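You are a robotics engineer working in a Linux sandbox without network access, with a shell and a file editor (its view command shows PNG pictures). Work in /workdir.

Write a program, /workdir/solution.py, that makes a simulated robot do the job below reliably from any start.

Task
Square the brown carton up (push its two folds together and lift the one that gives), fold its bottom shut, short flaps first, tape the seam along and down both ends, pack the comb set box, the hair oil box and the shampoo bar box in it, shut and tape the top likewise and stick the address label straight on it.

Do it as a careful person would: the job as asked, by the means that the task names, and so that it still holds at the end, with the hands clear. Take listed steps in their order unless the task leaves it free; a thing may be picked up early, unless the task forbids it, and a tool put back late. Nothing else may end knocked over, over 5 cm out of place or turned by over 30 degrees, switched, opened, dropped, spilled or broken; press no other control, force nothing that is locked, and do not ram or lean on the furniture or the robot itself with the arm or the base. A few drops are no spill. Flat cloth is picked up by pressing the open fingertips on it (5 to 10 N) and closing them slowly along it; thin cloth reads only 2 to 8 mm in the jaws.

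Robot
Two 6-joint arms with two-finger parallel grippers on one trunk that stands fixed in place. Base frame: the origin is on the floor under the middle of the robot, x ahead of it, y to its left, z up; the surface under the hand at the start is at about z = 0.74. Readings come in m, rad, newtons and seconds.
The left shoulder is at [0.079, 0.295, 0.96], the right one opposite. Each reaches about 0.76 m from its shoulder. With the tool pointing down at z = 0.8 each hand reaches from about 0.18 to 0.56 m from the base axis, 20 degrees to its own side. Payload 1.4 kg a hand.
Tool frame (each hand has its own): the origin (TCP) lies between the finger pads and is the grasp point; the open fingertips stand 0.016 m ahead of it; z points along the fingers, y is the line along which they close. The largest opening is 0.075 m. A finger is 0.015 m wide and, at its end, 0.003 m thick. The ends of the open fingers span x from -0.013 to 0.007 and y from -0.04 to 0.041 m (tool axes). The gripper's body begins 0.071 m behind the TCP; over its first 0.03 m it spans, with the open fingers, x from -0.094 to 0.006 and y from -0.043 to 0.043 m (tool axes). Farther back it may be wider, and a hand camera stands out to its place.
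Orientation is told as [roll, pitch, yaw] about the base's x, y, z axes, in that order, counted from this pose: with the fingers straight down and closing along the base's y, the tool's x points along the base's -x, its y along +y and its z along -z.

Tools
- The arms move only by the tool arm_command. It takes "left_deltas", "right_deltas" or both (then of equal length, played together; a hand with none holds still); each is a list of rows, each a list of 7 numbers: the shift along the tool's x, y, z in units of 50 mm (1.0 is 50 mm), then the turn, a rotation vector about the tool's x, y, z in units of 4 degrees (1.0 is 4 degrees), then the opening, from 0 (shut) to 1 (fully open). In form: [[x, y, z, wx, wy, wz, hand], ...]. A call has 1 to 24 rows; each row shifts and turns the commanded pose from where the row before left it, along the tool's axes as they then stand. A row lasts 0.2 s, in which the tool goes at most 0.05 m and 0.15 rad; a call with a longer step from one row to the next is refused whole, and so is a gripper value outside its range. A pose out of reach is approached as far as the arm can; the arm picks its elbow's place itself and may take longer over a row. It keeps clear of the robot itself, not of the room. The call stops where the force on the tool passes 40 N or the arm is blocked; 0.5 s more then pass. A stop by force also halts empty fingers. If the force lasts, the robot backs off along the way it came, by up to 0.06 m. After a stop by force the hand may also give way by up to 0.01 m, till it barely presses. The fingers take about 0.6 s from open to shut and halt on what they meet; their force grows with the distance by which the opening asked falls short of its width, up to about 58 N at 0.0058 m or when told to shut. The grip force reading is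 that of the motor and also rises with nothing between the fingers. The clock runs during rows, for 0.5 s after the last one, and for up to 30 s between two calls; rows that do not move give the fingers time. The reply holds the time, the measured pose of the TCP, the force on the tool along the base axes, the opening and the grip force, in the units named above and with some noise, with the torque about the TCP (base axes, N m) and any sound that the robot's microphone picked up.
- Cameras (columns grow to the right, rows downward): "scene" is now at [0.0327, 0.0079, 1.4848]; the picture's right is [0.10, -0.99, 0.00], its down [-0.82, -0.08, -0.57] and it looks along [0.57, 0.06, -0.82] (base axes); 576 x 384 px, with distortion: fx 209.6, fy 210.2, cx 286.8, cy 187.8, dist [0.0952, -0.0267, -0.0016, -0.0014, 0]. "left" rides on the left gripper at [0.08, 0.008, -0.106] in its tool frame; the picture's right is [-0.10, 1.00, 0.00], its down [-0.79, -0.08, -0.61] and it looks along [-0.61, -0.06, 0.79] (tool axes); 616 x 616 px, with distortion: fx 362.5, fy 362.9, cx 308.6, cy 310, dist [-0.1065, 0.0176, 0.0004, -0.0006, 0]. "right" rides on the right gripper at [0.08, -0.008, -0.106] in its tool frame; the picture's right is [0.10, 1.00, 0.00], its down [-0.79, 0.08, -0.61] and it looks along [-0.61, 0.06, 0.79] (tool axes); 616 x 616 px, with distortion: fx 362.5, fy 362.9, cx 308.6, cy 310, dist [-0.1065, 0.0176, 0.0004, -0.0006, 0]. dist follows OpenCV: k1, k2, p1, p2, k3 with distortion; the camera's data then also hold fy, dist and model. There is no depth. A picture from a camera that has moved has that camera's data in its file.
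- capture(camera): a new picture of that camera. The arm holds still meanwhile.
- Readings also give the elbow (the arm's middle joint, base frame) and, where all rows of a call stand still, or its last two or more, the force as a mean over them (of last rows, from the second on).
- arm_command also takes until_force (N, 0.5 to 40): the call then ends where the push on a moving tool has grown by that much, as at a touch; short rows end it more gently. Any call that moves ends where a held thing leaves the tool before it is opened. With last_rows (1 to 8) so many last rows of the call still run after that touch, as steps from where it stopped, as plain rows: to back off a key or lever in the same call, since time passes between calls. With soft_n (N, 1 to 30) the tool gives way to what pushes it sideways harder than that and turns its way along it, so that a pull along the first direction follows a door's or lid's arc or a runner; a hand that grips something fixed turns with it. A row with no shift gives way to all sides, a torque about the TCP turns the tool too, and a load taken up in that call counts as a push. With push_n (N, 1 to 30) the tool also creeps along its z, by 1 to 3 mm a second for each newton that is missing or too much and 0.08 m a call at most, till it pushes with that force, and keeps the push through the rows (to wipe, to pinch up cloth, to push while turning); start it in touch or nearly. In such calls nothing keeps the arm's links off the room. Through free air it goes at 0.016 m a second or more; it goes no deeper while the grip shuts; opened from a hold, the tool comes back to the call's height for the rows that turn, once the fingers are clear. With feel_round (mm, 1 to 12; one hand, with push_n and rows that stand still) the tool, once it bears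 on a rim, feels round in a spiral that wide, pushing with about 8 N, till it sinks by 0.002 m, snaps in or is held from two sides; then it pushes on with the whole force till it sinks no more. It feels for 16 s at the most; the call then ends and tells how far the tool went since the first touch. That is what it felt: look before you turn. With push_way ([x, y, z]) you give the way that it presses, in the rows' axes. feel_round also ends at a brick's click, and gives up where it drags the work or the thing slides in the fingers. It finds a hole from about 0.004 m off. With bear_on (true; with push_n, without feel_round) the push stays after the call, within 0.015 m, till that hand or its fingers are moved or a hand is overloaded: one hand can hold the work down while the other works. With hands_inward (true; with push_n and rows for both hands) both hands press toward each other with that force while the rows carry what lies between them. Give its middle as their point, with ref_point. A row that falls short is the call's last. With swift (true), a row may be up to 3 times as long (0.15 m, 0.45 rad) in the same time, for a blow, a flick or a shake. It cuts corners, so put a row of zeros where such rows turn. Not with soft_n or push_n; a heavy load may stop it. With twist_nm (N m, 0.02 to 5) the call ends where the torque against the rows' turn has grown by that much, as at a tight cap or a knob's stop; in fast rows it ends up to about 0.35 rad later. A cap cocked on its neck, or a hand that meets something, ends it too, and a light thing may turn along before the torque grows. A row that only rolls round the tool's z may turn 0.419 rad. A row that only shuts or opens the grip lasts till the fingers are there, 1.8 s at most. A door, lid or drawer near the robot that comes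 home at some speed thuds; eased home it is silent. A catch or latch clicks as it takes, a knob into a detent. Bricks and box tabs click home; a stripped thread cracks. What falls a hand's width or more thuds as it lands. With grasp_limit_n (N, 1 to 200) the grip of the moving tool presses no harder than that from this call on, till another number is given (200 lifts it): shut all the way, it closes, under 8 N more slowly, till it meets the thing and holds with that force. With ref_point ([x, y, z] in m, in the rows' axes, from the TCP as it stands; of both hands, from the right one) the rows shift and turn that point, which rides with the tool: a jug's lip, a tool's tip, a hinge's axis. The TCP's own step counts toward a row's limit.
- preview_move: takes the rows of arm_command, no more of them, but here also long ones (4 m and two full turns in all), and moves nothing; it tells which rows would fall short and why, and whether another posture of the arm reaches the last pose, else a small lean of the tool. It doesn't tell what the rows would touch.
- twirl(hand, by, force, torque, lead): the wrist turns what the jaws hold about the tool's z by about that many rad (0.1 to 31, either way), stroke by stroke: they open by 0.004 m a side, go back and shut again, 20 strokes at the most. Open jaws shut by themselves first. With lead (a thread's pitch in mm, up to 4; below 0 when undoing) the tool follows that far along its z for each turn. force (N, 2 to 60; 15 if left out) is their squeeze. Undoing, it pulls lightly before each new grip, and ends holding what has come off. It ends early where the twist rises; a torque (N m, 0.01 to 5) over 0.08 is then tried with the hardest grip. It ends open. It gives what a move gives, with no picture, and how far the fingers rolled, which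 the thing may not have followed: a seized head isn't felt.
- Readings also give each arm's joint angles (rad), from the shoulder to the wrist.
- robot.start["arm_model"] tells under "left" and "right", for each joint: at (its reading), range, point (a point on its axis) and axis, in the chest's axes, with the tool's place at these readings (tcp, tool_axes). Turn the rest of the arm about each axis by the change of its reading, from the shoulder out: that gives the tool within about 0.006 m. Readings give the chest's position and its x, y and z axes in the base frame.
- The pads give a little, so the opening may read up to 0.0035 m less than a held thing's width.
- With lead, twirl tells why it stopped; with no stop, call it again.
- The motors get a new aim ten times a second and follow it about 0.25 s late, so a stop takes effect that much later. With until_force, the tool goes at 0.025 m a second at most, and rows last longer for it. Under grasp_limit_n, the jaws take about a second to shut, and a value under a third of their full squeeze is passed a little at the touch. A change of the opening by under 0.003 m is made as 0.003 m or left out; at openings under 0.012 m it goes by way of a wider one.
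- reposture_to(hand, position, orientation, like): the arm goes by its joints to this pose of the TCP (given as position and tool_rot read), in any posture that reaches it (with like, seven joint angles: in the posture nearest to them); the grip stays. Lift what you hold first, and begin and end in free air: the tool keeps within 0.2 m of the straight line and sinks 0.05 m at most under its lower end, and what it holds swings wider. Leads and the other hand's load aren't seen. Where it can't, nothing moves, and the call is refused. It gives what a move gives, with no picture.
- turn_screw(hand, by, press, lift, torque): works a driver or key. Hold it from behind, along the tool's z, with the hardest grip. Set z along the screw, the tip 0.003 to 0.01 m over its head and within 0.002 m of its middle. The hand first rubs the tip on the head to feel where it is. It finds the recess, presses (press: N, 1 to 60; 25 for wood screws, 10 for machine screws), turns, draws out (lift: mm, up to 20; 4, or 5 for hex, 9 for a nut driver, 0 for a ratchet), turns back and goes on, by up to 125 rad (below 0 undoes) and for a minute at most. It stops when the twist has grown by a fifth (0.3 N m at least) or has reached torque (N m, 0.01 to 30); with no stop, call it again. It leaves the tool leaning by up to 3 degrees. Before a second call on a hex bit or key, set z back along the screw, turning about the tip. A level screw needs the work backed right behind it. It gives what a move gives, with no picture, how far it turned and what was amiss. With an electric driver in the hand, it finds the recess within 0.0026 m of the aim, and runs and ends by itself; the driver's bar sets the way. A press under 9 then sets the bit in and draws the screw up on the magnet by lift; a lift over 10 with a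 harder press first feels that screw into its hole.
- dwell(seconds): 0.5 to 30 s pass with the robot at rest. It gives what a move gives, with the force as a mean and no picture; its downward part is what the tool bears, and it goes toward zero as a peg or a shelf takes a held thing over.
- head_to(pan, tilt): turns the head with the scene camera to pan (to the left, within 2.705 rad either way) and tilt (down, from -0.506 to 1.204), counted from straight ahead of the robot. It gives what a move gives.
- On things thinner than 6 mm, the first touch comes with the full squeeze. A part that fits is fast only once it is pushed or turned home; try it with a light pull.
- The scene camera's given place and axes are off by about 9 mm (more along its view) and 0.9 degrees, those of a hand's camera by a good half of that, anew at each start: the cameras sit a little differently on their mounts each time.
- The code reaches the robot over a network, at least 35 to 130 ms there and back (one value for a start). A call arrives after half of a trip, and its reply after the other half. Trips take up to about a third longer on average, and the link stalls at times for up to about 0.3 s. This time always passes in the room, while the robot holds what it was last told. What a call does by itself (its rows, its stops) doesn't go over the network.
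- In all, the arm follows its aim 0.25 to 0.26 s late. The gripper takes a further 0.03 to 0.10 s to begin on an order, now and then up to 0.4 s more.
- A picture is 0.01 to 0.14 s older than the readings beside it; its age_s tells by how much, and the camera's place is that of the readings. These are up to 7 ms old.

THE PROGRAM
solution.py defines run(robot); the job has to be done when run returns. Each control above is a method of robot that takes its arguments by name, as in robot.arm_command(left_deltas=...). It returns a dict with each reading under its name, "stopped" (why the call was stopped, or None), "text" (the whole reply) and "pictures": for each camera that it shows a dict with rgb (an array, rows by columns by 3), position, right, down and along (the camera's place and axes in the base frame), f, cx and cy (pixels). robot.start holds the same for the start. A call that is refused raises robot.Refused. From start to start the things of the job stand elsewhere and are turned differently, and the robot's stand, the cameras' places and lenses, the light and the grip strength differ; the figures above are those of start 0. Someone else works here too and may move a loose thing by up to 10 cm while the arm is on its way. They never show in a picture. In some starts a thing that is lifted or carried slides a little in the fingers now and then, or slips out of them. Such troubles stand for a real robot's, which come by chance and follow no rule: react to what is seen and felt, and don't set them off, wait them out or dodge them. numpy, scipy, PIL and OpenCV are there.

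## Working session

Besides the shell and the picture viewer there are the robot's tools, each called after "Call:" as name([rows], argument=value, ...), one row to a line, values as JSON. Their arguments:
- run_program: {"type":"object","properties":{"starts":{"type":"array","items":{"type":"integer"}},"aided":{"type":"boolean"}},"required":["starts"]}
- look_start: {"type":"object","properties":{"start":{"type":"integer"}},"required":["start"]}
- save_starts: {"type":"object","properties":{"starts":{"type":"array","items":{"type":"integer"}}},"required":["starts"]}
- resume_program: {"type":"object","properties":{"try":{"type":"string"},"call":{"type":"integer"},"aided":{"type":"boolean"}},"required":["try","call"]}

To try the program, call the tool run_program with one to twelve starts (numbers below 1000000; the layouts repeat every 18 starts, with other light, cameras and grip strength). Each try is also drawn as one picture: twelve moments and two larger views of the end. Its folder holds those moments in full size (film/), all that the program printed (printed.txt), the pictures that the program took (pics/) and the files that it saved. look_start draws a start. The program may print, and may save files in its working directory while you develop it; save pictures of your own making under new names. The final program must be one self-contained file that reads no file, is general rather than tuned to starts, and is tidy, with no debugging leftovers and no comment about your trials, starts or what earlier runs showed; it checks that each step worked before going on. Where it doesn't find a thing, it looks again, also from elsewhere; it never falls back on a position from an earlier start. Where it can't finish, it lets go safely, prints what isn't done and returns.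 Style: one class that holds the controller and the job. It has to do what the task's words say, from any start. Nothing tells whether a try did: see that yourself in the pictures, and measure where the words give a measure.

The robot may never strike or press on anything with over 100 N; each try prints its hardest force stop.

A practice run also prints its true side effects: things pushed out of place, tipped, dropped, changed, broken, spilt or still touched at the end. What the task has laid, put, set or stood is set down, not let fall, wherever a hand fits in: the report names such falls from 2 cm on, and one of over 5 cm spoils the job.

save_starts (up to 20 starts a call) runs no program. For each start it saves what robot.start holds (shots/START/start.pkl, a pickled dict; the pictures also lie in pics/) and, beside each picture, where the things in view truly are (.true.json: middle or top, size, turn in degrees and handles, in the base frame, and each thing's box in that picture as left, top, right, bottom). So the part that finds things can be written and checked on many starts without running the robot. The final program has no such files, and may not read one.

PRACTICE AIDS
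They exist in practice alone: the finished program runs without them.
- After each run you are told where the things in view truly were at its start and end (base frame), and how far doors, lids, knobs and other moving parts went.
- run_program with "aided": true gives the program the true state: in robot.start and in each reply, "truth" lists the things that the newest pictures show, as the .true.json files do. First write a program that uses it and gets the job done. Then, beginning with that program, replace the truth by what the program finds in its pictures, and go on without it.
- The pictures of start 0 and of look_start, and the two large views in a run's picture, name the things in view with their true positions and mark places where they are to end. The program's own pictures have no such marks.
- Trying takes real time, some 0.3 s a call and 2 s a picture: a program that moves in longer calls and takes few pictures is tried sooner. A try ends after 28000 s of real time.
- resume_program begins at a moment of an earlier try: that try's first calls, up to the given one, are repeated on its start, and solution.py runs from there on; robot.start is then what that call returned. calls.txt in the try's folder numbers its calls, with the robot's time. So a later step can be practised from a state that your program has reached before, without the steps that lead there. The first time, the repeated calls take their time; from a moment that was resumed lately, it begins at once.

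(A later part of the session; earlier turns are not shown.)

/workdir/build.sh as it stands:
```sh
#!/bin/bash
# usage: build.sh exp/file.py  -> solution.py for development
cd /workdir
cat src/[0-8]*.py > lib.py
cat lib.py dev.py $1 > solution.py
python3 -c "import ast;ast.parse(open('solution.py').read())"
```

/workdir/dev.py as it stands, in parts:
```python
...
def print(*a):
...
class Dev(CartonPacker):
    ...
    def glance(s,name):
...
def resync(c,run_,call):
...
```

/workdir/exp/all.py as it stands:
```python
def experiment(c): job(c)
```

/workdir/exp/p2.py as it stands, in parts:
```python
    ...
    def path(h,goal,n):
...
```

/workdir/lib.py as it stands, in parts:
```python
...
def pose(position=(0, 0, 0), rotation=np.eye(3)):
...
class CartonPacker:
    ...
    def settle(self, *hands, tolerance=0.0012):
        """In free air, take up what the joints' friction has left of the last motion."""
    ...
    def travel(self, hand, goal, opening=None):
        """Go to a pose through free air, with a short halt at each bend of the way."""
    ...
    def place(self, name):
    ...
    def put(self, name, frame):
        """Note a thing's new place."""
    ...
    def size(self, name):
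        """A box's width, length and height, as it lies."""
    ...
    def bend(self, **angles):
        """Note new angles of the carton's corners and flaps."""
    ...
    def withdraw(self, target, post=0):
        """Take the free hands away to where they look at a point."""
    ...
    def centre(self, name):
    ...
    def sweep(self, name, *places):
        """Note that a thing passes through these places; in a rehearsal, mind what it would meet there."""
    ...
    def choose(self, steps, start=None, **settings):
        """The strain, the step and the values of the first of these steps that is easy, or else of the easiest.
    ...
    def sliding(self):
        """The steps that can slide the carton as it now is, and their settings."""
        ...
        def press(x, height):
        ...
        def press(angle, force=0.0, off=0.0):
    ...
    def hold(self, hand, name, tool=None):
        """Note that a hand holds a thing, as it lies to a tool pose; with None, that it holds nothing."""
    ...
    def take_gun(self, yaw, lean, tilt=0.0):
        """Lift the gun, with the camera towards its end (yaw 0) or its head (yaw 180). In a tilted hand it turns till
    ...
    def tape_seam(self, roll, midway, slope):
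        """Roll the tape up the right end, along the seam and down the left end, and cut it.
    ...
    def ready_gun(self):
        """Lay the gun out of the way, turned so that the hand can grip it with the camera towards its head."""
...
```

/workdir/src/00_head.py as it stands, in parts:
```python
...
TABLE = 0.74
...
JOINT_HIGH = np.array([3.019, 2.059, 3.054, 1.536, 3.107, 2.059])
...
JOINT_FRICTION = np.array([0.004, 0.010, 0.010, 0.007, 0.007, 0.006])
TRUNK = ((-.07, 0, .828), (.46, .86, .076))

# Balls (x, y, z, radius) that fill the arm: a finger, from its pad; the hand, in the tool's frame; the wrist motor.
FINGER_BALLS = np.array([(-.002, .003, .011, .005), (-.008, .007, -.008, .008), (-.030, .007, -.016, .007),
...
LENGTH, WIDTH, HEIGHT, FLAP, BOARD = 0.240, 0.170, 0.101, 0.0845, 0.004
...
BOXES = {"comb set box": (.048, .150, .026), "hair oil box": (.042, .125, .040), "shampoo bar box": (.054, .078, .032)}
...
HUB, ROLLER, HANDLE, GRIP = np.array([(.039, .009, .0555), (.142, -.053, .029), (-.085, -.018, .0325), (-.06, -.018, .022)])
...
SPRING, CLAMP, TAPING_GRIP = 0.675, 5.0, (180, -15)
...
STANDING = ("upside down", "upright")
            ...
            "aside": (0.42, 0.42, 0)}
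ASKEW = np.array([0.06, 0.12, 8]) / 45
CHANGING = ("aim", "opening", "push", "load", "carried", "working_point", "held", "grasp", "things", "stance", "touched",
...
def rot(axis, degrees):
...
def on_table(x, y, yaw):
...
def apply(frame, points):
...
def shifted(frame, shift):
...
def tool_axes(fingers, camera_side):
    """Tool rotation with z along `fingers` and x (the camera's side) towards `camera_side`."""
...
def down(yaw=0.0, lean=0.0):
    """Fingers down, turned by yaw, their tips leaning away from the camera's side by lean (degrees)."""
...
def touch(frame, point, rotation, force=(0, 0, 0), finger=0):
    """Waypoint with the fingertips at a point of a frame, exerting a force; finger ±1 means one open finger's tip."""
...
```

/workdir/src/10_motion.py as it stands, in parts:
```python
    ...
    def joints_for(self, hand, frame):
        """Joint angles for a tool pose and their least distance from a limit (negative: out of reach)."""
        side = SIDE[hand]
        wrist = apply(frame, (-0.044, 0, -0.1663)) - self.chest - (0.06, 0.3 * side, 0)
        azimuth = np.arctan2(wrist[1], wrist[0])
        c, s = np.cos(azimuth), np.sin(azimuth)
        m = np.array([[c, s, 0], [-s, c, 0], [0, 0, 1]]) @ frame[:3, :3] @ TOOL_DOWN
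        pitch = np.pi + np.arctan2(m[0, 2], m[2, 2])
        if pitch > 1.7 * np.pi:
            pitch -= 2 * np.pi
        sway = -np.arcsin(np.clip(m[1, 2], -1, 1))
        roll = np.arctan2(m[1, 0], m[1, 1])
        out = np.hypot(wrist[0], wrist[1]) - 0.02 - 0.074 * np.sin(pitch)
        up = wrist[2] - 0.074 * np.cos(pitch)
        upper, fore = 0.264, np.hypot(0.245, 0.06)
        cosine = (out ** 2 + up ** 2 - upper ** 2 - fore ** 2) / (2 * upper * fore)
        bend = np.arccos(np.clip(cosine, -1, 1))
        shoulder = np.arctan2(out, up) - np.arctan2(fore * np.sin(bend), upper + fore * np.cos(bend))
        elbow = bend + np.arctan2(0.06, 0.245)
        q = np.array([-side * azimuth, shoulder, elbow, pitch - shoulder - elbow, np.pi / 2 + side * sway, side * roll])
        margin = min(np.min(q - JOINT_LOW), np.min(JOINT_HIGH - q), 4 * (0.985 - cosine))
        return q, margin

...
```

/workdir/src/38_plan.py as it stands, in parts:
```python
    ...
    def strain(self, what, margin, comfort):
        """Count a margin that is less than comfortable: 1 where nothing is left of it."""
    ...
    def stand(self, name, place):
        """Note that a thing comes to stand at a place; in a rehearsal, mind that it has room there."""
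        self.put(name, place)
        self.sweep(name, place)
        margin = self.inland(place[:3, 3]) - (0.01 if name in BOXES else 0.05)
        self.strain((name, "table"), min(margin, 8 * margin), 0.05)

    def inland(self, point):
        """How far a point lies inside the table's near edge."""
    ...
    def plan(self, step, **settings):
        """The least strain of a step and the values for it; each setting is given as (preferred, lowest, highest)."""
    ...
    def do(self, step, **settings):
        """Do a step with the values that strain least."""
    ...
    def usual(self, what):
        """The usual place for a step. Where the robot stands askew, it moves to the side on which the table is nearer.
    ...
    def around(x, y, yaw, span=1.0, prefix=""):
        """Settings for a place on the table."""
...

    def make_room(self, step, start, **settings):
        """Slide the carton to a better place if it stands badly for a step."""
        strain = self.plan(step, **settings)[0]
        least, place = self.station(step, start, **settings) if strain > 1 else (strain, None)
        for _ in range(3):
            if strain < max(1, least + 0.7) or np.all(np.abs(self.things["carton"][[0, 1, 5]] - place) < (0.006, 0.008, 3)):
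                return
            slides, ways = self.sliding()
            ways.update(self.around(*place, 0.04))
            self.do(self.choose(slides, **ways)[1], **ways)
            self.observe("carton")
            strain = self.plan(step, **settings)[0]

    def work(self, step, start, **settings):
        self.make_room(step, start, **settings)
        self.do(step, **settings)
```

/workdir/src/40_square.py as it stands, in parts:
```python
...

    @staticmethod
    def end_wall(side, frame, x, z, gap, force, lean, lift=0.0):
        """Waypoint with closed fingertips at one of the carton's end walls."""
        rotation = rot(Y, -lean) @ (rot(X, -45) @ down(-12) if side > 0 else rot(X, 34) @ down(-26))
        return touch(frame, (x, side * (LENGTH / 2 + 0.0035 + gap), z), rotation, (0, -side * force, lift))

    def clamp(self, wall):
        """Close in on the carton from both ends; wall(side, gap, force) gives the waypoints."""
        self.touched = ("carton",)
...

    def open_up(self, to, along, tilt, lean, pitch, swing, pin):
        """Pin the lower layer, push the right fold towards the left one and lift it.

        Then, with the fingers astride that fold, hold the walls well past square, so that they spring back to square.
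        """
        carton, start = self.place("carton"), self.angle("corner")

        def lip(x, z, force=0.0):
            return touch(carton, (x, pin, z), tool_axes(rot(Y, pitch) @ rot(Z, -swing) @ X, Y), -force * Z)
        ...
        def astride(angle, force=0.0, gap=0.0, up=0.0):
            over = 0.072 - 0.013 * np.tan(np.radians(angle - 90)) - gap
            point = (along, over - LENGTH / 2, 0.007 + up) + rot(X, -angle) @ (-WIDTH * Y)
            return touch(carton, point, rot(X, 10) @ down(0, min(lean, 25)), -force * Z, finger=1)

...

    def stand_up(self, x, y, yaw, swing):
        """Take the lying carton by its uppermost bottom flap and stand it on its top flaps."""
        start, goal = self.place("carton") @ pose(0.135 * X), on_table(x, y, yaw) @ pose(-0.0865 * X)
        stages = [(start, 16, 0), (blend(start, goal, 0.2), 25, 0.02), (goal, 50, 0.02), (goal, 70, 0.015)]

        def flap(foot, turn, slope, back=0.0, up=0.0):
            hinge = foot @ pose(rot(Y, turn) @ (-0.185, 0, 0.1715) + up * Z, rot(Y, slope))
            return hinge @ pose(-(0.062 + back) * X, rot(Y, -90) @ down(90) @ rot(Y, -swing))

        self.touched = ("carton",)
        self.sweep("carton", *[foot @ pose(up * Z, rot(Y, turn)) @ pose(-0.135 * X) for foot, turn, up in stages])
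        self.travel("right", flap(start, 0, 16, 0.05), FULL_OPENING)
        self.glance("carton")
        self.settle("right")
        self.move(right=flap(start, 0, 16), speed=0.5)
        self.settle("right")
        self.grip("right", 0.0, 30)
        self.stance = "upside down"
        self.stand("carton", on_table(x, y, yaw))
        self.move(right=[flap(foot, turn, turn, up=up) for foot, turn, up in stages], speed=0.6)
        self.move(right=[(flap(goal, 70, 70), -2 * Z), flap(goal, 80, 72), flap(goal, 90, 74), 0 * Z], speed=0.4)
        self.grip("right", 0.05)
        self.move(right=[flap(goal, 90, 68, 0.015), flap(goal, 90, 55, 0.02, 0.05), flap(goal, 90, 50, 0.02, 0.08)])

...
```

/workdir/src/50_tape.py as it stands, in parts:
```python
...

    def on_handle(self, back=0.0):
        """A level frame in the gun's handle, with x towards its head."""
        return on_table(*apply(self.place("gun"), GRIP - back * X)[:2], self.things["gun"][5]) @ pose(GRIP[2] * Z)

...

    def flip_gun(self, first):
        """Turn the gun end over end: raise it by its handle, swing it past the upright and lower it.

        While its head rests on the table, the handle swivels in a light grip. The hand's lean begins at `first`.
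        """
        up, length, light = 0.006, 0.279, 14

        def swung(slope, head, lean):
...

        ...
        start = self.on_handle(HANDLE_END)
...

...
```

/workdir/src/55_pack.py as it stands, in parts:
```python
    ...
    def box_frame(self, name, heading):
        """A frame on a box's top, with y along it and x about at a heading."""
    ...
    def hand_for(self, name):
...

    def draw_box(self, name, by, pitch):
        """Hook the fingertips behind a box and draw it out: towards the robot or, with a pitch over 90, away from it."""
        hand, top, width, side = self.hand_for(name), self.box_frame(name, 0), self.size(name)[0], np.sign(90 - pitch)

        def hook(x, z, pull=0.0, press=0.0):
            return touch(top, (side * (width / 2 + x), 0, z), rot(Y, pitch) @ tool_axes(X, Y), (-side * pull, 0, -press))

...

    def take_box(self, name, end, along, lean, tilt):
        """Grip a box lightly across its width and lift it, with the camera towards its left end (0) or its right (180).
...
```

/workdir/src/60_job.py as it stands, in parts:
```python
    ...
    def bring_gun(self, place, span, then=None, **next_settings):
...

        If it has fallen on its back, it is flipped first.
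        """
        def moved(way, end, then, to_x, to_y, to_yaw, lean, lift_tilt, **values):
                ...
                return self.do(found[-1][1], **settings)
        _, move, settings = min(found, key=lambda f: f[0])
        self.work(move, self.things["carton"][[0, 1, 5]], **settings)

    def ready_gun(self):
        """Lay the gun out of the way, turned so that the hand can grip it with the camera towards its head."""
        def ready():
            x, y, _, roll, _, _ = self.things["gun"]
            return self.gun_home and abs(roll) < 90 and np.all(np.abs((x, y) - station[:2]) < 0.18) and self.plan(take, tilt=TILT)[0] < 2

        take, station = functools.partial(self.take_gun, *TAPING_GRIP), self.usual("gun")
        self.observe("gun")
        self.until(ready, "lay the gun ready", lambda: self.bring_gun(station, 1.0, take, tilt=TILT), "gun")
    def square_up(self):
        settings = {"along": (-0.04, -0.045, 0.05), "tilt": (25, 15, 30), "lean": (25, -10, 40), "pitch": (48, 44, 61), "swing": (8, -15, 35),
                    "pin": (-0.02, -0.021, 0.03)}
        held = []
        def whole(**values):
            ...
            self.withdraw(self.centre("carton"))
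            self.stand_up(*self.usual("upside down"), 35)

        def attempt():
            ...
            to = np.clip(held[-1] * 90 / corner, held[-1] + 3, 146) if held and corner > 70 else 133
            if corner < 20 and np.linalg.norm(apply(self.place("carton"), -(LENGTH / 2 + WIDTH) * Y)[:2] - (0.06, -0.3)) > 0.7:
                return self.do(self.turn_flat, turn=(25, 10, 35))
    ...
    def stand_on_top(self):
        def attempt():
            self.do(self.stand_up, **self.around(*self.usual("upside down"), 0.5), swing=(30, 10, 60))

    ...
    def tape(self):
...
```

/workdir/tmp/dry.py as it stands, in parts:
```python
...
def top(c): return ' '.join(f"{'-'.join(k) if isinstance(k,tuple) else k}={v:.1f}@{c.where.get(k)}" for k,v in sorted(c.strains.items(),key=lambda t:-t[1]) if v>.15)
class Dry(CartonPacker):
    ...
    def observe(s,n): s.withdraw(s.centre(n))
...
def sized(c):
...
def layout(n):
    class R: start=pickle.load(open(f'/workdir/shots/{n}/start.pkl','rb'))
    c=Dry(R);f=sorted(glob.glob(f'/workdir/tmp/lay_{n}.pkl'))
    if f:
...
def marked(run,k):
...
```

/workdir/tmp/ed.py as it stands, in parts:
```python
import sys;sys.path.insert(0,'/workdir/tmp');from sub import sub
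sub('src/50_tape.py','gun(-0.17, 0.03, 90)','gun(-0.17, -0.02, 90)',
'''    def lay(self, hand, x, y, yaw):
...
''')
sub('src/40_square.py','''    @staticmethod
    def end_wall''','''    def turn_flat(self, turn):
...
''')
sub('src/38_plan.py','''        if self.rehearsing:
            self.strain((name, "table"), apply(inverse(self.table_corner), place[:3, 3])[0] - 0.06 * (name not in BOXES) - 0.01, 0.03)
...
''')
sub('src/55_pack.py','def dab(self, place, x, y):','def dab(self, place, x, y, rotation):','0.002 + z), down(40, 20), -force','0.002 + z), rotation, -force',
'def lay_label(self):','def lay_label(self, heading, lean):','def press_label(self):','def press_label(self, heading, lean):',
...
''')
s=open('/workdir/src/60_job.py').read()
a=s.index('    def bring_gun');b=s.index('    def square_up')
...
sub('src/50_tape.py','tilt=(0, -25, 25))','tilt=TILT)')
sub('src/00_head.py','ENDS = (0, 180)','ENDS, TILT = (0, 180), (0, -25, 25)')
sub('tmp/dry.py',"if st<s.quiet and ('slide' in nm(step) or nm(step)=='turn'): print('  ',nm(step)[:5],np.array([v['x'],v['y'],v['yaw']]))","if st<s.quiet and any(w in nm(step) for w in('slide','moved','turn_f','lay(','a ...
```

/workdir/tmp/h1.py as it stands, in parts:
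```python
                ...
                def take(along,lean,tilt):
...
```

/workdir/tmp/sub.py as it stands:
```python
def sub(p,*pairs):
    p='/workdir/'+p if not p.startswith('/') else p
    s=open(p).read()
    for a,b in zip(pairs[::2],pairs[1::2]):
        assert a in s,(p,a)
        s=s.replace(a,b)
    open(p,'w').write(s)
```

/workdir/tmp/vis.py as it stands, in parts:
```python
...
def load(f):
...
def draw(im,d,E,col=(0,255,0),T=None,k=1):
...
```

```bash
cd /workdir && cp -r src old/src_101 && cat > tmp/e1.py <<'EOF'
import sys;sys.path.insert(0,'/workdir/tmp')
from sub import sub
sub('src/40_square.py','def open_up(self, to, along, tilt, lean, pitch, swing, pin):','def open_up(self, to, along, tilt, lean, pitch, swing, pin, slant):',
'''            over = 0.072 - 0.013 * np.tan(np.radians(angle - 90)) - gap
''','''            _, spread, drop = rot(X, slant) @ (0.077 * Y)
            over = spread - 0.004 - drop * np.tan(np.radians(angle - 90)) - gap
''','rot(X, 10) @ down(0, min(lean, 25)), -force','rot(X, slant) @ down(0, min(lean, 25)), -force')
sub('src/60_job.py','''"pin": (-0.02, -0.021, 0.03)}''','''"pin": (-0.02, -0.021, 0.03), "slant": (10, 9, 32)}''',
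'''        take, station = functools.partial(self.take_gun, *TAPING_GRIP), self.usual("gun")
''','''        def take(tilt):
            self.strain("gun", np.linalg.norm(self.things["gun"][:2] - self.usual("squaring")[:2]) - 0.28, 0.05)
            self.take_gun(*TAPING_GRIP, tilt)

        station = self.usual("gun")
''')
sub('src/38_plan.py','''margin = self.inland(place[:3, 3]) - (0.01 if name in BOXES else 0.05)''','''margin = self.inland(self.centre(name)) - (0.05 if name == "gun" or name == "carton" and self.stance in STANDING else 0.025)''',
'''            if strain < max(1, least + 0.7) or np.all(np.abs(self.things["carton"][[0, 1, 5]] - place) < (0.006, 0.008, 3)):
''','''            if strain < max(1, least + 0.7) or strain < least + 3 and np.all(np.abs(self.things["carton"][[0, 1, 5]] - place) < (0.006, 0.008, 3)):
''')
sub('src/00_head.py','ASKEW = np.array([0.06, 0.12, 8]) / 45','ASKEW = np.array([0.06, 0.12, 14]) / 45')
sub('src/10_motion.py','''np.min(JOINT_HIGH - q), 4 * (0.985 - cosine))''','''np.min(JOINT_HIGH - q), 1.2 * (0.985 - cosine), 4 * (0.985 - cosine))''')
EOF
python3 tmp/e1.py; ./build.sh exp/all.py; cat > tmp/t25.py <<'EOF'
import sys;sys.path.insert(0,'/workdir/tmp');A=sys.argv[1:];sys.argv=['x']
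from dry import *
c=marked('089_start112',1);c.things['gun']=np.r_[.72,-.2,TABLE,0,0,-46]
c.withdraw(np.array([.47,.06,.8]))
S={"along": (-0.04, -0.045, 0.05), "tilt": (25, 15, 30), "lean": (25, -10, 40), "pitch": (48, 44, 61), "swing": (8, -15, 35), "pin": (-0.02, -0.021, 0.03), "slant": (10, 9, 32)}
def there(x,y,yaw,**v):
    c.stand('carton',on_table(x,y,yaw));c.open_up(133,**v);c.withdraw(c.centre("carton"));c.stand_up(*c.usual("upside down"), 35)
t=time.time();s,v=c.plan(there,**c.around(.48,.135,0,.4),**S);print(s,v,top(c),time.time()-t)
EOF
python3 tmp/t25.py & timeout 500 python3 -u tmp/dry.py 089_start112:0 1 0; wait
```

```text
089_start112 0 [ 0.441  0.288 56.717]
   moved('move_gun', 0, 'take') 1.98 {'to_x': 0.692, 'to_y': -0.162, 'to_yaw': -42.0, 'tilt': 11.0, 'lean': 55.0, 'lift_tilt': -25.0} gun=0.6@take+1 right-tilt=0.5@take_gun+3 gun-table=0.4@lay+17 right-reach=0.4@grip_gun+14 6s
   16s
468.2831474574923 {'x': 0.49250935033097654, 'y': 0.15014703856964465, 'yaw': 4.848187677252157, 'along': -0.03789037938654717, 'tilt': 24.454815250609048, 'lean': 22.790389459431676, 'pitch': 47.950159936085015, 'swing': 6.308445170266844, 'pin': -0.01893987545032317, 'slant': 9.736058062494324} right-reach=467.4@stand_up+20 carton-gun=0.5@there+1 carton-table=0.4@stand_up+18 16.423469066619873
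```

```bash
cd /workdir && cat > tmp/t25.py <<'EOF'
import sys;sys.path.insert(0,'/workdir/tmp');A=sys.argv[1:];sys.argv=['x']
from dry import *
c=marked('089_start112',1);c.things['gun']=np.r_[.72,-.2,TABLE,0,0,-46]
c.withdraw(np.array([.47,.06,.8]))
S={"along": (-0.04, -0.045, 0.05), "tilt": (25, 15, 30), "lean": (25, -10, 40), "pitch": (48, 44, 61), "swing": (8, -15, 35), "pin": (-0.02, -0.021, 0.03), "slant": (10, 9, 32)}
def there(x,y,yaw,**v):
    c.stand('carton',on_table(x,y,yaw));c.open_up(133,**v)
def f(v): return ' '.join(f'{k}={x:.3g}' for k,x in v.items())
if A[0]=='a':
  t=time.time();s,v=c.plan(there,**c.around(.48,.135,0,.4),**S);print(s,f(v),top(c),time.time()-t)
else:
  for P in((.48,.135,0),(.47,.14,-10),(.49,.13,10)):
    c.put('carton',on_table(*P));c.bend(corner=90)
    t=time.time();s,v=c.plan(c.stand_up,**c.around(*c.usual('upside down'),.8),swing=(30,10,60));print(P,s,f(v),top(c),time.time()-t)
EOF
python3 tmp/t25.py a & python3 tmp/t25.py b; wait
```

```text
(0.48, 0.135, 0) 0.019725396396749362 x=0.449 y=0.124 yaw=-2.68 swing=49.4  2.4599592685699463
(0.47, 0.14, -10) 0.016501434426194277 x=0.453 y=0.121 yaw=-2.85 swing=50  2.219465732574463
(0.49, 0.13, 10) 0.019725396396749362 x=0.449 y=0.124 yaw=-2.68 swing=49.4  2.379485845565796
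0.015464843519998904 x=0.476 y=0.178 yaw=12.1 along=-0.045 tilt=24.7 lean=25.1 pitch=47.3 swing=5.88 pin=-0.021 slant=17.5  7.42202615737915
```

```bash
cd /workdir && cat > tmp/e1.py <<'EOF'
import sys;sys.path.insert(0,'/workdir/tmp')
from sub import sub
sub('src/40_square.py','''    def stand_up(self, x, y, yaw, swing):
''','''    @staticmethod
    def upper_flap(swing, foot, turn, slope, back=0.0, up=0.0):
        """Tool pose on the uppermost bottom flap, at a slope, of a carton that is turned up about its foot."""
        hinge = foot @ pose(rot(Y, turn) @ (-0.185, 0, 0.1715) + up * Z, rot(Y, slope))
        return hinge @ pose(-(0.062 + back) * X, rot(Y, -90) @ down(90) @ rot(Y, -swing))

    def stand_up(self, x, y, yaw, swing):
''','''(goal, 70, 0.015)]

        def flap(foot, turn, slope, back=0.0, up=0.0):
            hinge = foot @ pose(rot(Y, turn) @ (-0.185, 0, 0.1715) + up * Z, rot(Y, slope))
            return hinge @ pose(-(0.062 + back) * X, rot(Y, -90) @ down(90) @ rot(Y, -swing))

''','''(goal, 70, 0.015)]
        flap = functools.partial(self.upper_flap, swing)
''')
sub('src/60_job.py','''            self.stand_up(*self.usual("upside down"), 35)
''','''            for back in (0.05, 0):
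                self.travel("right", self.upper_flap(35, self.place("carton") @ pose(0.135 * X), 0, 16, back))
''','''self.around(*self.usual("upside down"), 0.5), swing''','''self.around(*self.usual("upside down"), 0.8), swing''')
EOF
python3 tmp/e1.py; ./build.sh exp/all.py; (timeout 570 python3 -u tmp/dry.py 089_start112:0 5 0.3 > tmp/d4.log 2>&1 &); timeout 570 python3 -u tmp/dry.py 101_start179:10,101_start161:4 11 0 2>&1 | cut -c1-250 | head -12; cut -c1-280 tmp/d4.log
```

```text
101_start179 10 [ 0.398 -0.219 -9.043]
     station armed 0.41 [ 0.376 -0.165 34.133]  27s
   slide_standing(0,) 0.16 {'left': -14.0, 'right': 47.0, 'x': 0.377, 'y': -0.165, 'yaw': 34.0}  5s
   take_gun(180, -15) 0.00 {'tilt': 0.0}  0s
   tape_seam(6.5,) 0.00 {'midway': -0.045, 'slope': 89.0}  0s
   lay('right',) 0.00 {'x': 0.336, 'y': -0.743, 'yaw': 7.0, 'tilt': 0.0}  0s
   42s
101_start161 4 [ 0.369 -0.162  2.95 ]
     station armed 0.03 [ 0.369 -0.164 38.249]  8s
   slide_standing(0,) 0.00 {'left': 0.0, 'right': 45.0, 'x': 0.369, 'y': -0.164, 'yaw': 38.0}  0s
   take_gun(180, -15) 0.00 {'tilt': 0.0}  0s
   tape_seam(6.5,) 0.03 {'midway': -0.045, 'slope': 89.0}  0s
089_start112 0 [ 0.441  0.288 56.717]
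   moved('move_gun', 0, 'take') 1.98 {'to_x': 0.692, 'to_y': -0.162, 'to_yaw': -42.0, 'tilt': 11.0, 'lean': 55.0, 'lift_tilt': -25.0} gun=0.6@take+1 right-tilt=0.5@take_gun+3 gun-table=0.4@lay+17 right-reach=0.4@grip_gun+14 6s
   turn_flat [25.]
     station whole 1.66 [ 0.541  0.108 -8.458] carton-gun=0.9@open_up+35 right-gun=0.6@slide_flat+18 89s
   slide_flat 1.25 {'left': -0.003, 'right': -0.084, 'tilt': 10.0, 'lean': 32.0, 'x': 0.541, 'y': 0.106, 'yaw': -8.0} right-gun=0.7@slide_flat+16 carton-gun=0.5@slide_flat+10 4s
   open_up(133,) 0.92 {'along': -0.032, 'tilt': 24.0, 'lean': 25.0, 'pitch': 45.0, 'swing': 22.0, 'pin': -0.015, 'slant': 20.0} carton-gun=0.9@open_up+35 8s
   stand_up [ 0.439  0.133  0.225 49.93 ]
     station whole 7.64 [ 0.459  0.044 26.328] carton-table=1.0@slide_standing+12 83s
   slide_standing(0,) 1.00 {'left': 2.0, 'right': 43.0, 'x': 0.463, 'y': 0.049, 'yaw': 26.0} carton-table=1.0@slide_standing+12 3s
     station bend_flap('left', 46) 0.46 [ 0.481  0.055 39.5  ] carton-table=0.4@slide_standing+12 6s
   slide_standing(0,) 0.40 {'left': 0.076, 'right': 51.0, 'x': 0.482, 'y': 0.056, 'yaw': 40.0} carton-table=0.4@slide_standing+12 3s
     station shut_near 0.43 [ 0.455  0.091 22.874] carton-table=0.2@slide_standing+12 19s
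   slide_standing(0,) [ 0.076 50.764  0.456  0.092 22.877]
```

```bash
cd /workdir && python3 tmp/mont.py 4 420 $(for r in 088_start20 088_start21 088_start23 088_start24 088_start26 088_start29 080_start48 080_start51; do f=$(ls runs/$r/film/11_*.png); cp $f tmp/z_$r.png; echo tmp/z_$r.png; done); cut -c1-280 tmp/d4.log | tail -n +13
```

```text
   slide_standing(0,) [ 0.076 50.764  0.456  0.092 22.877]
```

View /workdir/tmp/m.png

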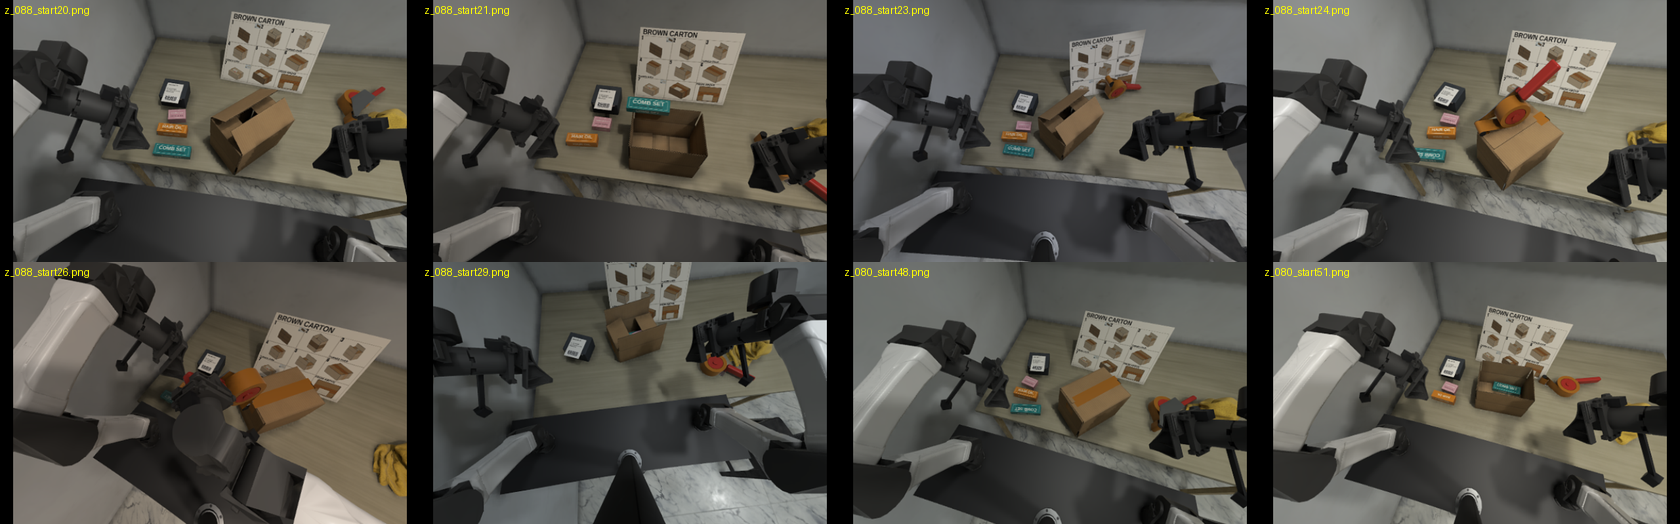

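```bash
cd /workdir && cat > tmp/e1.py <<'EOF'
import sys;sys.path.insert(0,'/workdir/tmp')
from sub import sub
s=open('src/55_pack.py').read()
a=s.index('    def draw_box');b=s.index('    def take_box')
s=s[:a]+'''    def draw_box(self, name, by, pitch):
        """Draw a box out of its row: towards the robot or, with a pitch over 90, away from it."""
        self.touched = (name, "label", "feeder")
        self.draw(self.hand_for(name), name, self.box_frame(name, 0), self.size(name)[0], by, rot(Y, pitch) @ tool_axes(X, Y), (2, 3))

'''+s[b:]
open('src/55_pack.py','w').write(s)
sub('src/50_tape.py','''    def on_handle(self, back=0.0):
''','''    def draw(self, hand, name, top, width, by, rotation, forces):
        """Hook the fingertips behind a thing's top and draw it along that frame's x, with forces that pull and press."""
        side, (pull, press) = np.sign(rotation[0, 2]), forces

        def hook(x, z, pull=0.0, press=0.0):
            return touch(top, (side * (width / 2 + x), 0, z), rotation, (-side * pull, 0, -press))

        self.travel(hand, hook(-0.025, 0.025)[0], 0.0)
        self.glance(name)
        self.settle(hand)
        self.move(**{hand: [hook(0.008, 0.004), hook(0.013, -0.004), -press * Z, hook(0.013 - min(by, 0.04), -0.004, pull, press),
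                            hook(0.013 - by, -0.004, pull, press), 0 * Z]}, speed=0.3)
        self.move(**{hand: hook(-by, 0.02)})
        self.stand(name, shifted(self.place(name), -side * (by - 0.005) * top[:3, 0]))

    def on_handle(self, back=0.0):
''','''    def flip_gun(self, first):
''','''    def draw_gun(self, camera_side, heading, by, pitch):
        """Draw the gun nearer by its roll of tape."""
        top = on_table(*apply(self.place("gun"), HUB)[:2], heading) @ pose(HUB[2] * Z)
        self.touched = ("gun",)
        self.sweep("gun", shifted(self.place("gun"), -by / 2 * top[:3, 0]))
        self.draw("right", "gun", top, 0.11, by, rot(Y, pitch) @ tool_axes(X, camera_side * Y), (5, 6))

    def flip_gun(self, first):
''')
sub('src/60_job.py','''        _, move, settings = min(found, key=lambda f: f[0])
''','''        _, move, settings = min(found, key=lambda f: f[0])
        x, y = apply(self.place("gun"), GRIP)[:2] - SHOULDER
        if np.hypot(x, y) > 0.58:
            heading = np.degrees(np.arctan2(y, x))
            settings = {"heading": (heading, heading - 60, heading + 60), "by": (0.13, 0.05, 0.15), "pitch": (45, 30, 55)}
            move = self.choose([functools.partial(self.draw_gun, side) for side in (1, -1)], **settings)[1]
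''','''np.linalg.norm(apply(self.place("carton"), -(LENGTH / 2 + WIDTH) * Y)[:2] - (0.06, -0.3)) > 0.7''','''np.linalg.norm(apply(self.place("carton"), -(LENGTH / 2 + WIDTH) * Y)[:2] - SHOULDER) > 0.7''',
'''        If it has fallen on its back, it is flipped first.
''','''        If it has fallen on its back, it is flipped first; if its handle is out of reach, it is drawn nearer.
''')
sub('src/00_head.py','''TRUNK = ((-.07, 0, .828), (.46, .86, .076))
''','''TRUNK = ((-.07, 0, .828), (.46, .86, .076))
SHOULDER = (0.06, -0.3)
''')
EOF
python3 tmp/e1.py; sed -i 's/\bSHOULDER\b/RIGHT_SHOULDER/g' src/*.py; ./build.sh exp/all.py; cut -c1-280 tmp/d4.log | tail -n +13; cat dev.py | sed -n '/def job/,$p'; cat tmp/dg.py; grep -E "SEE|DO |STOP|Trouble|DROP" runs/088_start20/log.txt | sed -n '/#353 STOP/,$p' | cut -c1-200 | head -12
```

```text
   slide_standing(0,) [ 0.076 50.764  0.456  0.092 22.877]
     station armed 14.58 [ 0.393  0.112 59.263] arms=10.6@tape_seam+44 carton-table=3.3@slide_standing+12 right-reach=0.7@slide_standing+15 105s
   slide_standing(0,) 1.03 {'left': 1.0, 'right': 60.0, 'x': 0.395, 'y': 0.116, 'yaw': 58.0} carton-table=1.0@slide_standing+12 4s
   take_gun(180, -15) 0.31 {'tilt': 10.0} right-reach=0.3@grip_gun+9 0s
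   tape_seam(6.5,) 13.91 {'midway': -0.045, 'slope': 89.0} arms=13.9@tape_seam+44 6s
   lay('right',) [  0.668  -0.099 -39.618  12.281]
def job(c,last=99):
    if 'RESUME' not in globals():
        c.survey();print(list(c.fixtures));c.mark(0)
    for i,(what,st) in enumerate(c.stages()):
        if c.stage<=i<last: st();c.stage=i+1;c.mark(i+1)
def run(robot):
    try: experiment(Dev(robot))
    except Failed as e: print('FAILED',e)
    except Exception: print('CRASH',traceback.format_exc())
def resync(c,run_,call):
    c.__dict__.update(pickle.load(open(f'/workdir/runs/{run_}/obs_{call}.pkl','rb'))[0]);c.state=c.robot.start;c.n=call
    for h in HANDS: c.command[h]=c.reading(h);c.aim[h]=c.tool(h);c.drag[h]=np.zeros(6);c.push[h]=np.zeros(3);c.opening[h]=c.width(h);c.regain_command(h)
import sys;sys.path.insert(0,'/workdir/tmp')
from dry import *
def flipdry(s,*a,**k):
    if not s.rehearsing: print('   flip',a,{n:round(v) for n,v in k.items()},s.things['gun'][[0,1,5]])
    CartonPacker.flip_gun(s,*a,**k)
Dry.flip_gun=flipdry
if sys.argv[1]=='scan':
  for run in ('078_start44','078_start36','078_start33'):
    c=marked(run,4);c.stand('carton',on_table(*STATIONS['taping']));print(run,c.table_corner[:2,3],yaw_of(c.table_corner).round(),[(k,v[0][:2,3],np.round(v[1],2)) for k,v in c.fixtures.items() if 'cloth' in k])
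    for yaw in range(-180,180,30):
        def st(x,y,yaw,**v): c.stand('gun',c.frame_of([x,y,TABLE+GUN_HEIGHT,180,0,yaw]));c.flip_gun(0,**v)
        s,v=c.plan(st,x=(.38,.2,.6),y=(-.42,-.65,-.2),yaw=(yaw,yaw-15,yaw+15),first=(0,-25,40),last=(20,-25,50));print('  ',round(s,2),np.array(list(v.values())),top(c))
else:
  rng=np.random.default_rng(int(sys.argv[1]))
  for i in range(int(sys.argv[2])):
    run=rng.choice(['078_start44','078_start36','078_start33','078_start30','078_start41']);c=marked(run,4);c.stand('carton',on_table(*STATIONS['taping']));c.quiet=.3
    while 1:
        f=rng.integers(2);c.things['gun']=np.array([rng.uniform(.35,.66),rng.uniform(-.5,-.15),TABLE+f*GUN_HEIGHT,180*f,0,rng.uniform(-180,180)])
        if c.rehearse(lambda:c.stand('gun',c.place('gun')),{})<1: break
    print(run,c.things['gun']);t=time.time()
    try: c.ready_gun()
    except (Failed,RuntimeError) as e: print('   FAILED',e)
    print(f'   {time.time()-t:.0f}s')
   #353 STOP tape_seam+26 stopped in row 6 (right hand): the held thing left the tool; the commanded pose is now the measured one [] {'left': 0.075, 'right': 0.321}
Trouble in trying to tape the seam: the arms were stopped (stopped in row 6 (right hand): the held thing left the tool).
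  SEE #363 p111 gun q [0.95] [ 0.421 -0.531] 65.3  off [-3. -2.] -0.7 tilt 0
  SEE #369 p114 carton q [0.81] [ 0.421 -0.085] 42.1 [87. 54. 97. 61. 92.] TRUE W=88 bb=50 fb=54 ft=1 lb=96 rb=97 off [ 5. -2.] 0.1 tilt 90
  SEE #388 p122 gun q [0.92] [ 0.421 -0.533] 65.1  off [-3. -4.] -0.9 tilt 0
 DO #403 tape_seam(7.2,) 1.15 midway=-0.045 slope=89 arms=1.1@lead+1
  DROP #424 gun tape_seam+31 4 8 [ 0.518 -0.181  1.094]
Trouble in trying to tape the seam: let fall on purpose.
  SEE #436 p131 gun q [0.0, 0.0, 0.38, 0.37, 0.38, 0.38, 0.63] [ 0.731 -0.456] 179.5  (no truth)
  SEE #442 p134 carton q [0.88] [ 0.414 -0.069] 38.5 [87. 54. 98. 55. 92.] TRUE W=88 bb=54 bt=1 fb=54 ft=1 lb=96 rb=96 rt=1 off [ 5. -2.] -0.5 tilt 90
 DO #455 slide_standing 0.00 x=0.426 y=-0.0921 yaw=44.6 left=0 right=60 
  SEE #475 p145 carton q [0.74] [ 0.424 -0.088] 42.9 [ 87.  50. 105.  54.  96.] TRUE W=88 bb=54 bt=1 fb=54 ft=1 lb=96 rb=96 rt=1 off [ 5. -1.] -0.1 tilt 90
```

```bash
cd /workdir && cat > tmp/t26.py <<'EOF'
import sys;sys.path.insert(0,'/workdir/tmp');A=sys.argv[1:];sys.argv=['x']
from dry import *
def f(v): return ' '.join(f'{k}={x:.3g}' for k,x in v.items())
c=marked('089_start112',1);c.stance='upside down';c.things['carton']=np.r_[0,0,TABLE,0,0,0,90,45,95,45,95];c.things['gun']=np.r_[.69,-.16,TABLE,0,0,-42]
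c.withdraw(np.array([.47,.06,.8]))
def armed(**v):
    c.hold("right", "gun", c.place("gun") @ pose(GRIP, down(*TAPING_GRIP)));c.tape_seam(6.5,**v)
def there(x,y,yaw,**v): c.stand('carton',on_table(x,y,yaw));armed(**v)
c.put('carton',on_table(.456,.092,23))
S={"midway": (-0.045, -0.07, -0.03), "slope": (89, 84, 100)}
for st in (c.usual('taping'),(.43,.1,68)):
    t=time.time();s,v=c.plan(there,**c.around(*st,.3),**S);print(st,s,f(v),top(c),time.time()-t)
slides,ways=c.sliding()
for a,b in(((.456,.092,23),(.44,.09,45)),((.44,.09,45),(v['x'],v['y'],v['yaw'])),((.395,.116,58),(v['x'],v['y'],v['yaw']))):
    c.put('carton',on_table(*a))
    for sl in slides:
        s,w=c.plan(sl,**c.around(*b,.04),**ways);print(a,sl.args,round(s,2),f(w),top(c))
EOF
python3 tmp/t26.py & cat > tmp/t27.py <<'EOF'
import sys;sys.path.insert(0,'/workdir/tmp');A=sys.argv[1:];sys.argv=['x']
from dry import *
for run,k,n in(('089_start122',10,819),('088_start20',4,442)):
    c=marked(run,k);c.__dict__.update(pickle.load(open(f'/workdir/runs/{run}/obs_{n}.pkl','rb'))[0]);sized(c);c.quiet=0;print(run,c.things['gun']);t=time.time()
    try: c.ready_gun()
    except (Failed,RuntimeError) as e: print('   FAILED',e)
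    print(time.time()-t)
EOF
python3 tmp/t27.py | cut -c1-250; wait
```

```text
[ 0.475  0.045 62.   ] 0.9959304405081341 x=0.48 y=0.034 yaw=62.7 midway=-0.0462 slope=93 carton-table=0.9@there+0 4.740416765213013
(0.43, 0.1, 68) 0.8119409789733016 x=0.431 y=0.092 yaw=70.3 midway=-0.0448 slope=92.8 carton-table=0.7@there+0 7.470446825027466
(0.456, 0.092, 23) (0,) 0.5 x=0.441 y=0.0915 yaw=44.9 left=-1.15 right=49.8 carton-table=0.5@slide_standing+12
(0.456, 0.092, 23) (1,) 1681.5 x=0.442 y=0.0913 yaw=44.9 left=60 right=14.1 left-reach=1654.1@clamp+4 right-reach=26.9@clamp+4 carton-table=0.5@slide_standing+12
(0.44, 0.09, 45) (0,) 969.25 x=0.425 y=0.086 yaw=68.5 left=1.54 right=60 right-reach=968.0@slide_standing+15 carton-table=1.3@slide_standing+12
(0.44, 0.09, 45) (1,) 7.83 x=0.432 y=0.0935 yaw=70.3 left=60 right=44.5 left-reach=7.2@clamp+4 carton-table=0.6@slide_standing+12
(0.395, 0.116, 58) (0,) 969.25 x=0.425 y=0.086 yaw=68.5 left=1.54 right=60 right-reach=968.0@slide_standing+15 carton-table=1.3@slide_standing+12
(0.395, 0.116, 58) (1,) 0.65 x=0.432 y=0.0933 yaw=70.2 left=29.7 right=45.5 carton-table=0.7@slide_standing+12
089_start122 [  0.695  -0.454   0.74    0.      0.    116.975]
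   draw_gun(1,) 0.00 {'heading': -16.0, 'by': 0.13, 'pitch': 45.0}  0s
   moved('move_gun', 180, 'take') 0.01 {'to_x': 0.383, 'to_y': -0.524, 'to_yaw': 46.0, 'tilt': -0.198, 'lean': 28.0, 'lift_tilt': -6.0}  1s
13.685530424118042
088_start20 [  0.731  -0.456   0.797 180.      0.    179.453]
   draw_gun(1,) 0.00 {'heading': -25.0, 'by': 0.14, 'pitch': 41.0}  1s
   moved('move_gun', 180, 'flip_gun') 1.42 {'to_x': 0.391, 'to_y': -0.441, 'to_yaw': 190.0, 'first': 14.0, 'lean': 32.0, 'lift_tilt': 6.0} right-reach=0.8@take_gun+6 right-gun=0.4@grip_gun+8 right-leaflet=0.2@grip_gun+14 2s
   flip_gun 0.00 {'first': 21.0}  0s
   moved('move_gun', 0, 'take') 0.00 {'to_x': 0.38, 'to_y': -0.482, 'to_yaw': 45.0, 'tilt': 0.0, 'lean': 13.0, 'lift_tilt': 0.0}  0s
23.450711727142334
```

```bash
cd /workdir && cat > tmp/e1.py <<'EOF'
import sys;sys.path.insert(0,'/workdir/tmp')
from sub import sub
s=open('src/38_plan.py').read()
a=s.index('    def make_room');b=s.index('    def work')
s=s[:a]+'''    def make_room(self, step, start, **settings):
        """Slide the carton to a better place if it stands badly for a step. A poor place may be a halt on the way to a good one."""
        least = np.inf
        for _ in range(3):
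            strain = self.plan(step, **settings)[0]
            if strain > 1 and least > 5:
                least, place = self.station(step, start, **settings)
            if strain < max(1, least + 0.7) or strain < least + 3 and np.all(np.abs(self.things["carton"][[0, 1, 5]] - place) < (0.006, 0.008, 3)):
                return
            slides, ways = self.sliding()
            ways.update(self.around(*place, 0.04))
            self.do(self.choose(slides, **ways)[1], **ways)
            self.observe("carton")

'''+s[b:]
open('src/38_plan.py','w').write(s)
EOF
python3 tmp/e1.py; pkill -f tmp/dry.py; cat > exp/x.py <<'EOF'
RESUME='089_start122 10'
def experiment(c):
    resync(c,'089_start122',819)
    c.ready_gun()
    c.observe('gun')
EOF
./build.sh exp/x.py; (python3 -u tmp/dry.py 089_start112:0 13 0.3 > tmp/d4.log 2>&1 &); sed -n '/class Dev/,/def mark/p' dev.py | head -40
```

```text
class Dev(CartonPacker):
    where={}
    def __init__(s, robot):
        s.n=0; s.pic=0; s.truth={}; s.cpu=time.process_time(); s.stage=0
        if 'RESUME' in globals():
            s.robot=robot; s.state=robot.start
            s.restore(RESUME); s.pic=0
        else: super().__init__(robot)
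    def call(s,name,**k):
        if s.rehearsing: return s.state
        r=super().call(name,**k); s.n+=1
        if name=='reposture_to': print(f'   #{s.n} REGAIN',k['hand'])
        if name=='capture': s.pic+=1
        if r['stopped'] or 'out of reach' in r['text']: print(f'   #{s.n} STOP',caller(),str(r['stopped'])[:150],[l[:170] for l in r['text'].split('\n') if 'out of reach' in l],{h:(np.linalg.norm(s.command[h][:3,3]-s.reading(h)[:3,3]).round(3)) for h in HANDS})
        for l in r['text'].split('\n'):
            if l.startswith('heard'): print(f'     ~#{s.n}',caller(),l[:90])
        if r.get('truth'): s.truth.update({x['name']:{**x,'call':s.n} for x in r['truth']})
        return r
    def play(s,rows):
        super().play(rows)
        w=caller()
        if not w.startswith(('withdraw','survey')): print(f'       .#{s.n}',w,*[f"{h[0]} miss {(s.miss(h)*1e3).round(0)} F {felt(s,h)} w {s.width(h)*1e3:.0f}" for h in rows])
    def strain(s,w,m,c):
        if s.tolerated==np.inf and max(0,1-m/c)**2>s.strains.get(w,0): s.where[w]=caller()
        super().strain(w,m,c)
    def top(c): return ' '.join(f"{'-'.join(k) if isinstance(k,tuple) else k}={v:.1f}@{c.where.get(k)}" for k,v in sorted(c.strains.items(),key=lambda t:-t[1]) if v>.15)
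    def do(s,step,**k):
        st,v=s.plan(step,**k)
        print(f" DO #{s.n} {nm(step)} {st:.2f}",*[f'{a}={b:.3g}' for a,b in v.items()],s.top())
        s.check(st<MOST_STRAIN,'there is no room for it');step(**v)
    def told(s,name):
        t=s.truth.get(TRUE.get(name,name));x=s.things[name]
        out=f'{x[:2]} {x[5]:.1f} '+(str(x[6:].round(0)) if name=='carton' else '')
        if not t or t['call']<s.n-3: return out+' (no truth)'
        c=np.array(t['centre'][:2]);yaw=t['yaw']+(0 if name=='gun' else 90)
        if name=='carton':
            T=s.truth;W=[v['now'] if 'back' not in n else 180-v['now'] for n,v in T.items() if n.endswith('wall') and v['call']>=s.n-3]
            if s.stance!='lying': c=min((c+k*(rot(Z,yaw)@X)[:2]*.085 for k in(1,-1)),key=lambda p:np.linalg.norm(p-x[:2]))
            out+=f" TRUE W={W[0] if W else -1:.0f} "+' '.join(sorted(f"{''.join(w[0] for w in n.split()[2:4])}={v['now']:.0f}" for n,v in T.items() if n.endswith('flap') and abs(v['now'])>.5))
        return out+f" off {((x[:2]-c)*1e3).round(0)} {wrapped(x[5]-yaw,180):.1f} tilt {t['tilt']}"+(f" z {t['centre'][2]} mine {x[2:5]} {x[6:]}" if name!='carton' and (t['tilt']>5 or x[3]) else '')
```

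Call:
resume_program(try="089_start122", call=819, aided=true)

```text
start 122: the program ran to its end; ended at 1319 s after 59 calls; force stops 0; side effects: none; picture: runs/102_start122/film.png
truly, at the start (base frame, m): brown carton middle [0.488, -0.066, 0.742], turned -111.0 degrees; comb set box middle [0.34, 0.193, 0.753], turned -78.0 degrees; brown carton inside top [0.446, -0.05, 0.828], turned -111.0 degrees; hair oil box middle [0.445, 0.191, 0.76], turned -89.0 degrees; shampoo bar box middle [0.515, 0.264, 0.756], turned -86.0 degrees; address label middle [0.613, 0.204, 0.815], turned -83.0 degrees; brown carton front bottom flap middle [0.4, -0.032, 0.742], turned to 0.0 degrees (shut 90.0, open 0.0); brown carton back bottom flap middle [0.34, -0.191, 0.752], turned to 0.0 degrees (shut 90.0, open 0.0); brown carton left bottom flap middle [0.417, -0.001, 0.749], turned to 0.0 degrees (shut 90.0, open 0.0); brown carton back wall middle [0.427, -0.225, 0.752], turned to 178.0 degrees (shut 90.0, open 0.0); brown carton left wall middle [0.501, -0.033, 0.749], turned to 2.0 degrees (shut 90.0, open 0.0); label feeder middle [0.639, 0.207, 0.777], turned -83.0 degrees; brown carton front top flap middle [0.576, -0.099, 0.742], turned to 0.0 degrees (shut 90.0, open 0.0); brown carton left top flap middle [0.585, -0.065, 0.749], turned to 0.0 degrees (shut 90.0, open 0.0); brown carton back top flap middle [0.515, -0.258, 0.752], turned to 0.0 degrees (shut 90.0, open 0.0)
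truly, at the end (base frame, m): brown carton middle [0.49, -0.007, 0.792], turned -42.0 degrees; comb set box middle [0.497, -0.05, 0.76], turned -44.0 degrees; hair oil box middle [0.413, -0.14, 0.767], turned -42.0 degrees; shampoo bar box middle [0.455, -0.095, 0.763], turned -41.0 degrees; address label middle [0.613, 0.204, 0.815], turned -83.0 degrees; brown carton back top flap middle [0.402, -0.114, 0.869], turned to 53.3 degrees (shut 90.0, open 0.0); brown carton left top flap middle [0.377, -0.019, 0.833], turned to 97.8 degrees (shut 90.0, open 0.0); brown carton left wall middle [0.344, 0.009, 0.792], turned to 87.7 degrees (shut 90.0, open 0.0); red tape gun middle [0.39, -0.521, 0.769], turned 44.0 degrees; brown carton back wall middle [0.379, -0.14, 0.792], turned to 92.3 degrees (shut 90.0, open 0.0); brown carton front top flap middle [0.467, -0.032, 0.869], turned to 52.4 degrees (shut 90.0, open 0.0); brown carton right top flap middle [0.492, -0.127, 0.84], turned to 88.9 degrees (shut 90.0, open 0.0); brown carton right wall middle [0.525, -0.155, 0.792], turned to 87.7 degrees (shut 90.0, open 0.0)
truly, parts that move: brown carton front bottom flap turns from 90 (shut) to 0 (open) degrees: 0 at the start, 0 to 90.6 on the way, 90 at the end; brown carton back bottom flap turns from 90 (shut) to 0 (open) degrees: 0 at the start, -11.2 to 90.3 on the way, 90 at the end; brown carton left bottom flap turns from 90 (shut) to 0 (open) degrees: 0 at the start, 0 to 160.9 on the way, 89.7 at the end; brown carton back wall turns from 90 (shut) to 0 (open) degrees: 178 at the start, 46.5 to 178 on the way, 92.3 at the end; brown carton left wall turns from 90 (shut) to 0 (open) degrees: 2 at the start, 2 to 133.5 on the way, 87.7 at the end; brown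 carton front top flap turns from 90 (shut) to 0 (open) degrees: 0 at the start, -7.6 to 89.6 on the way, 52.4 at the end; brown carton left top flap turns from 90 (shut) to 0 (open) degrees: 0 at the start, -0.8 to 161.5 on the way, 97.8 at the end; brown carton back top flap turns from 90 (shut) to 0 (open) degrees: 0 at the start, -0.8 to 90.3 on the way, 53.3 at the end
```

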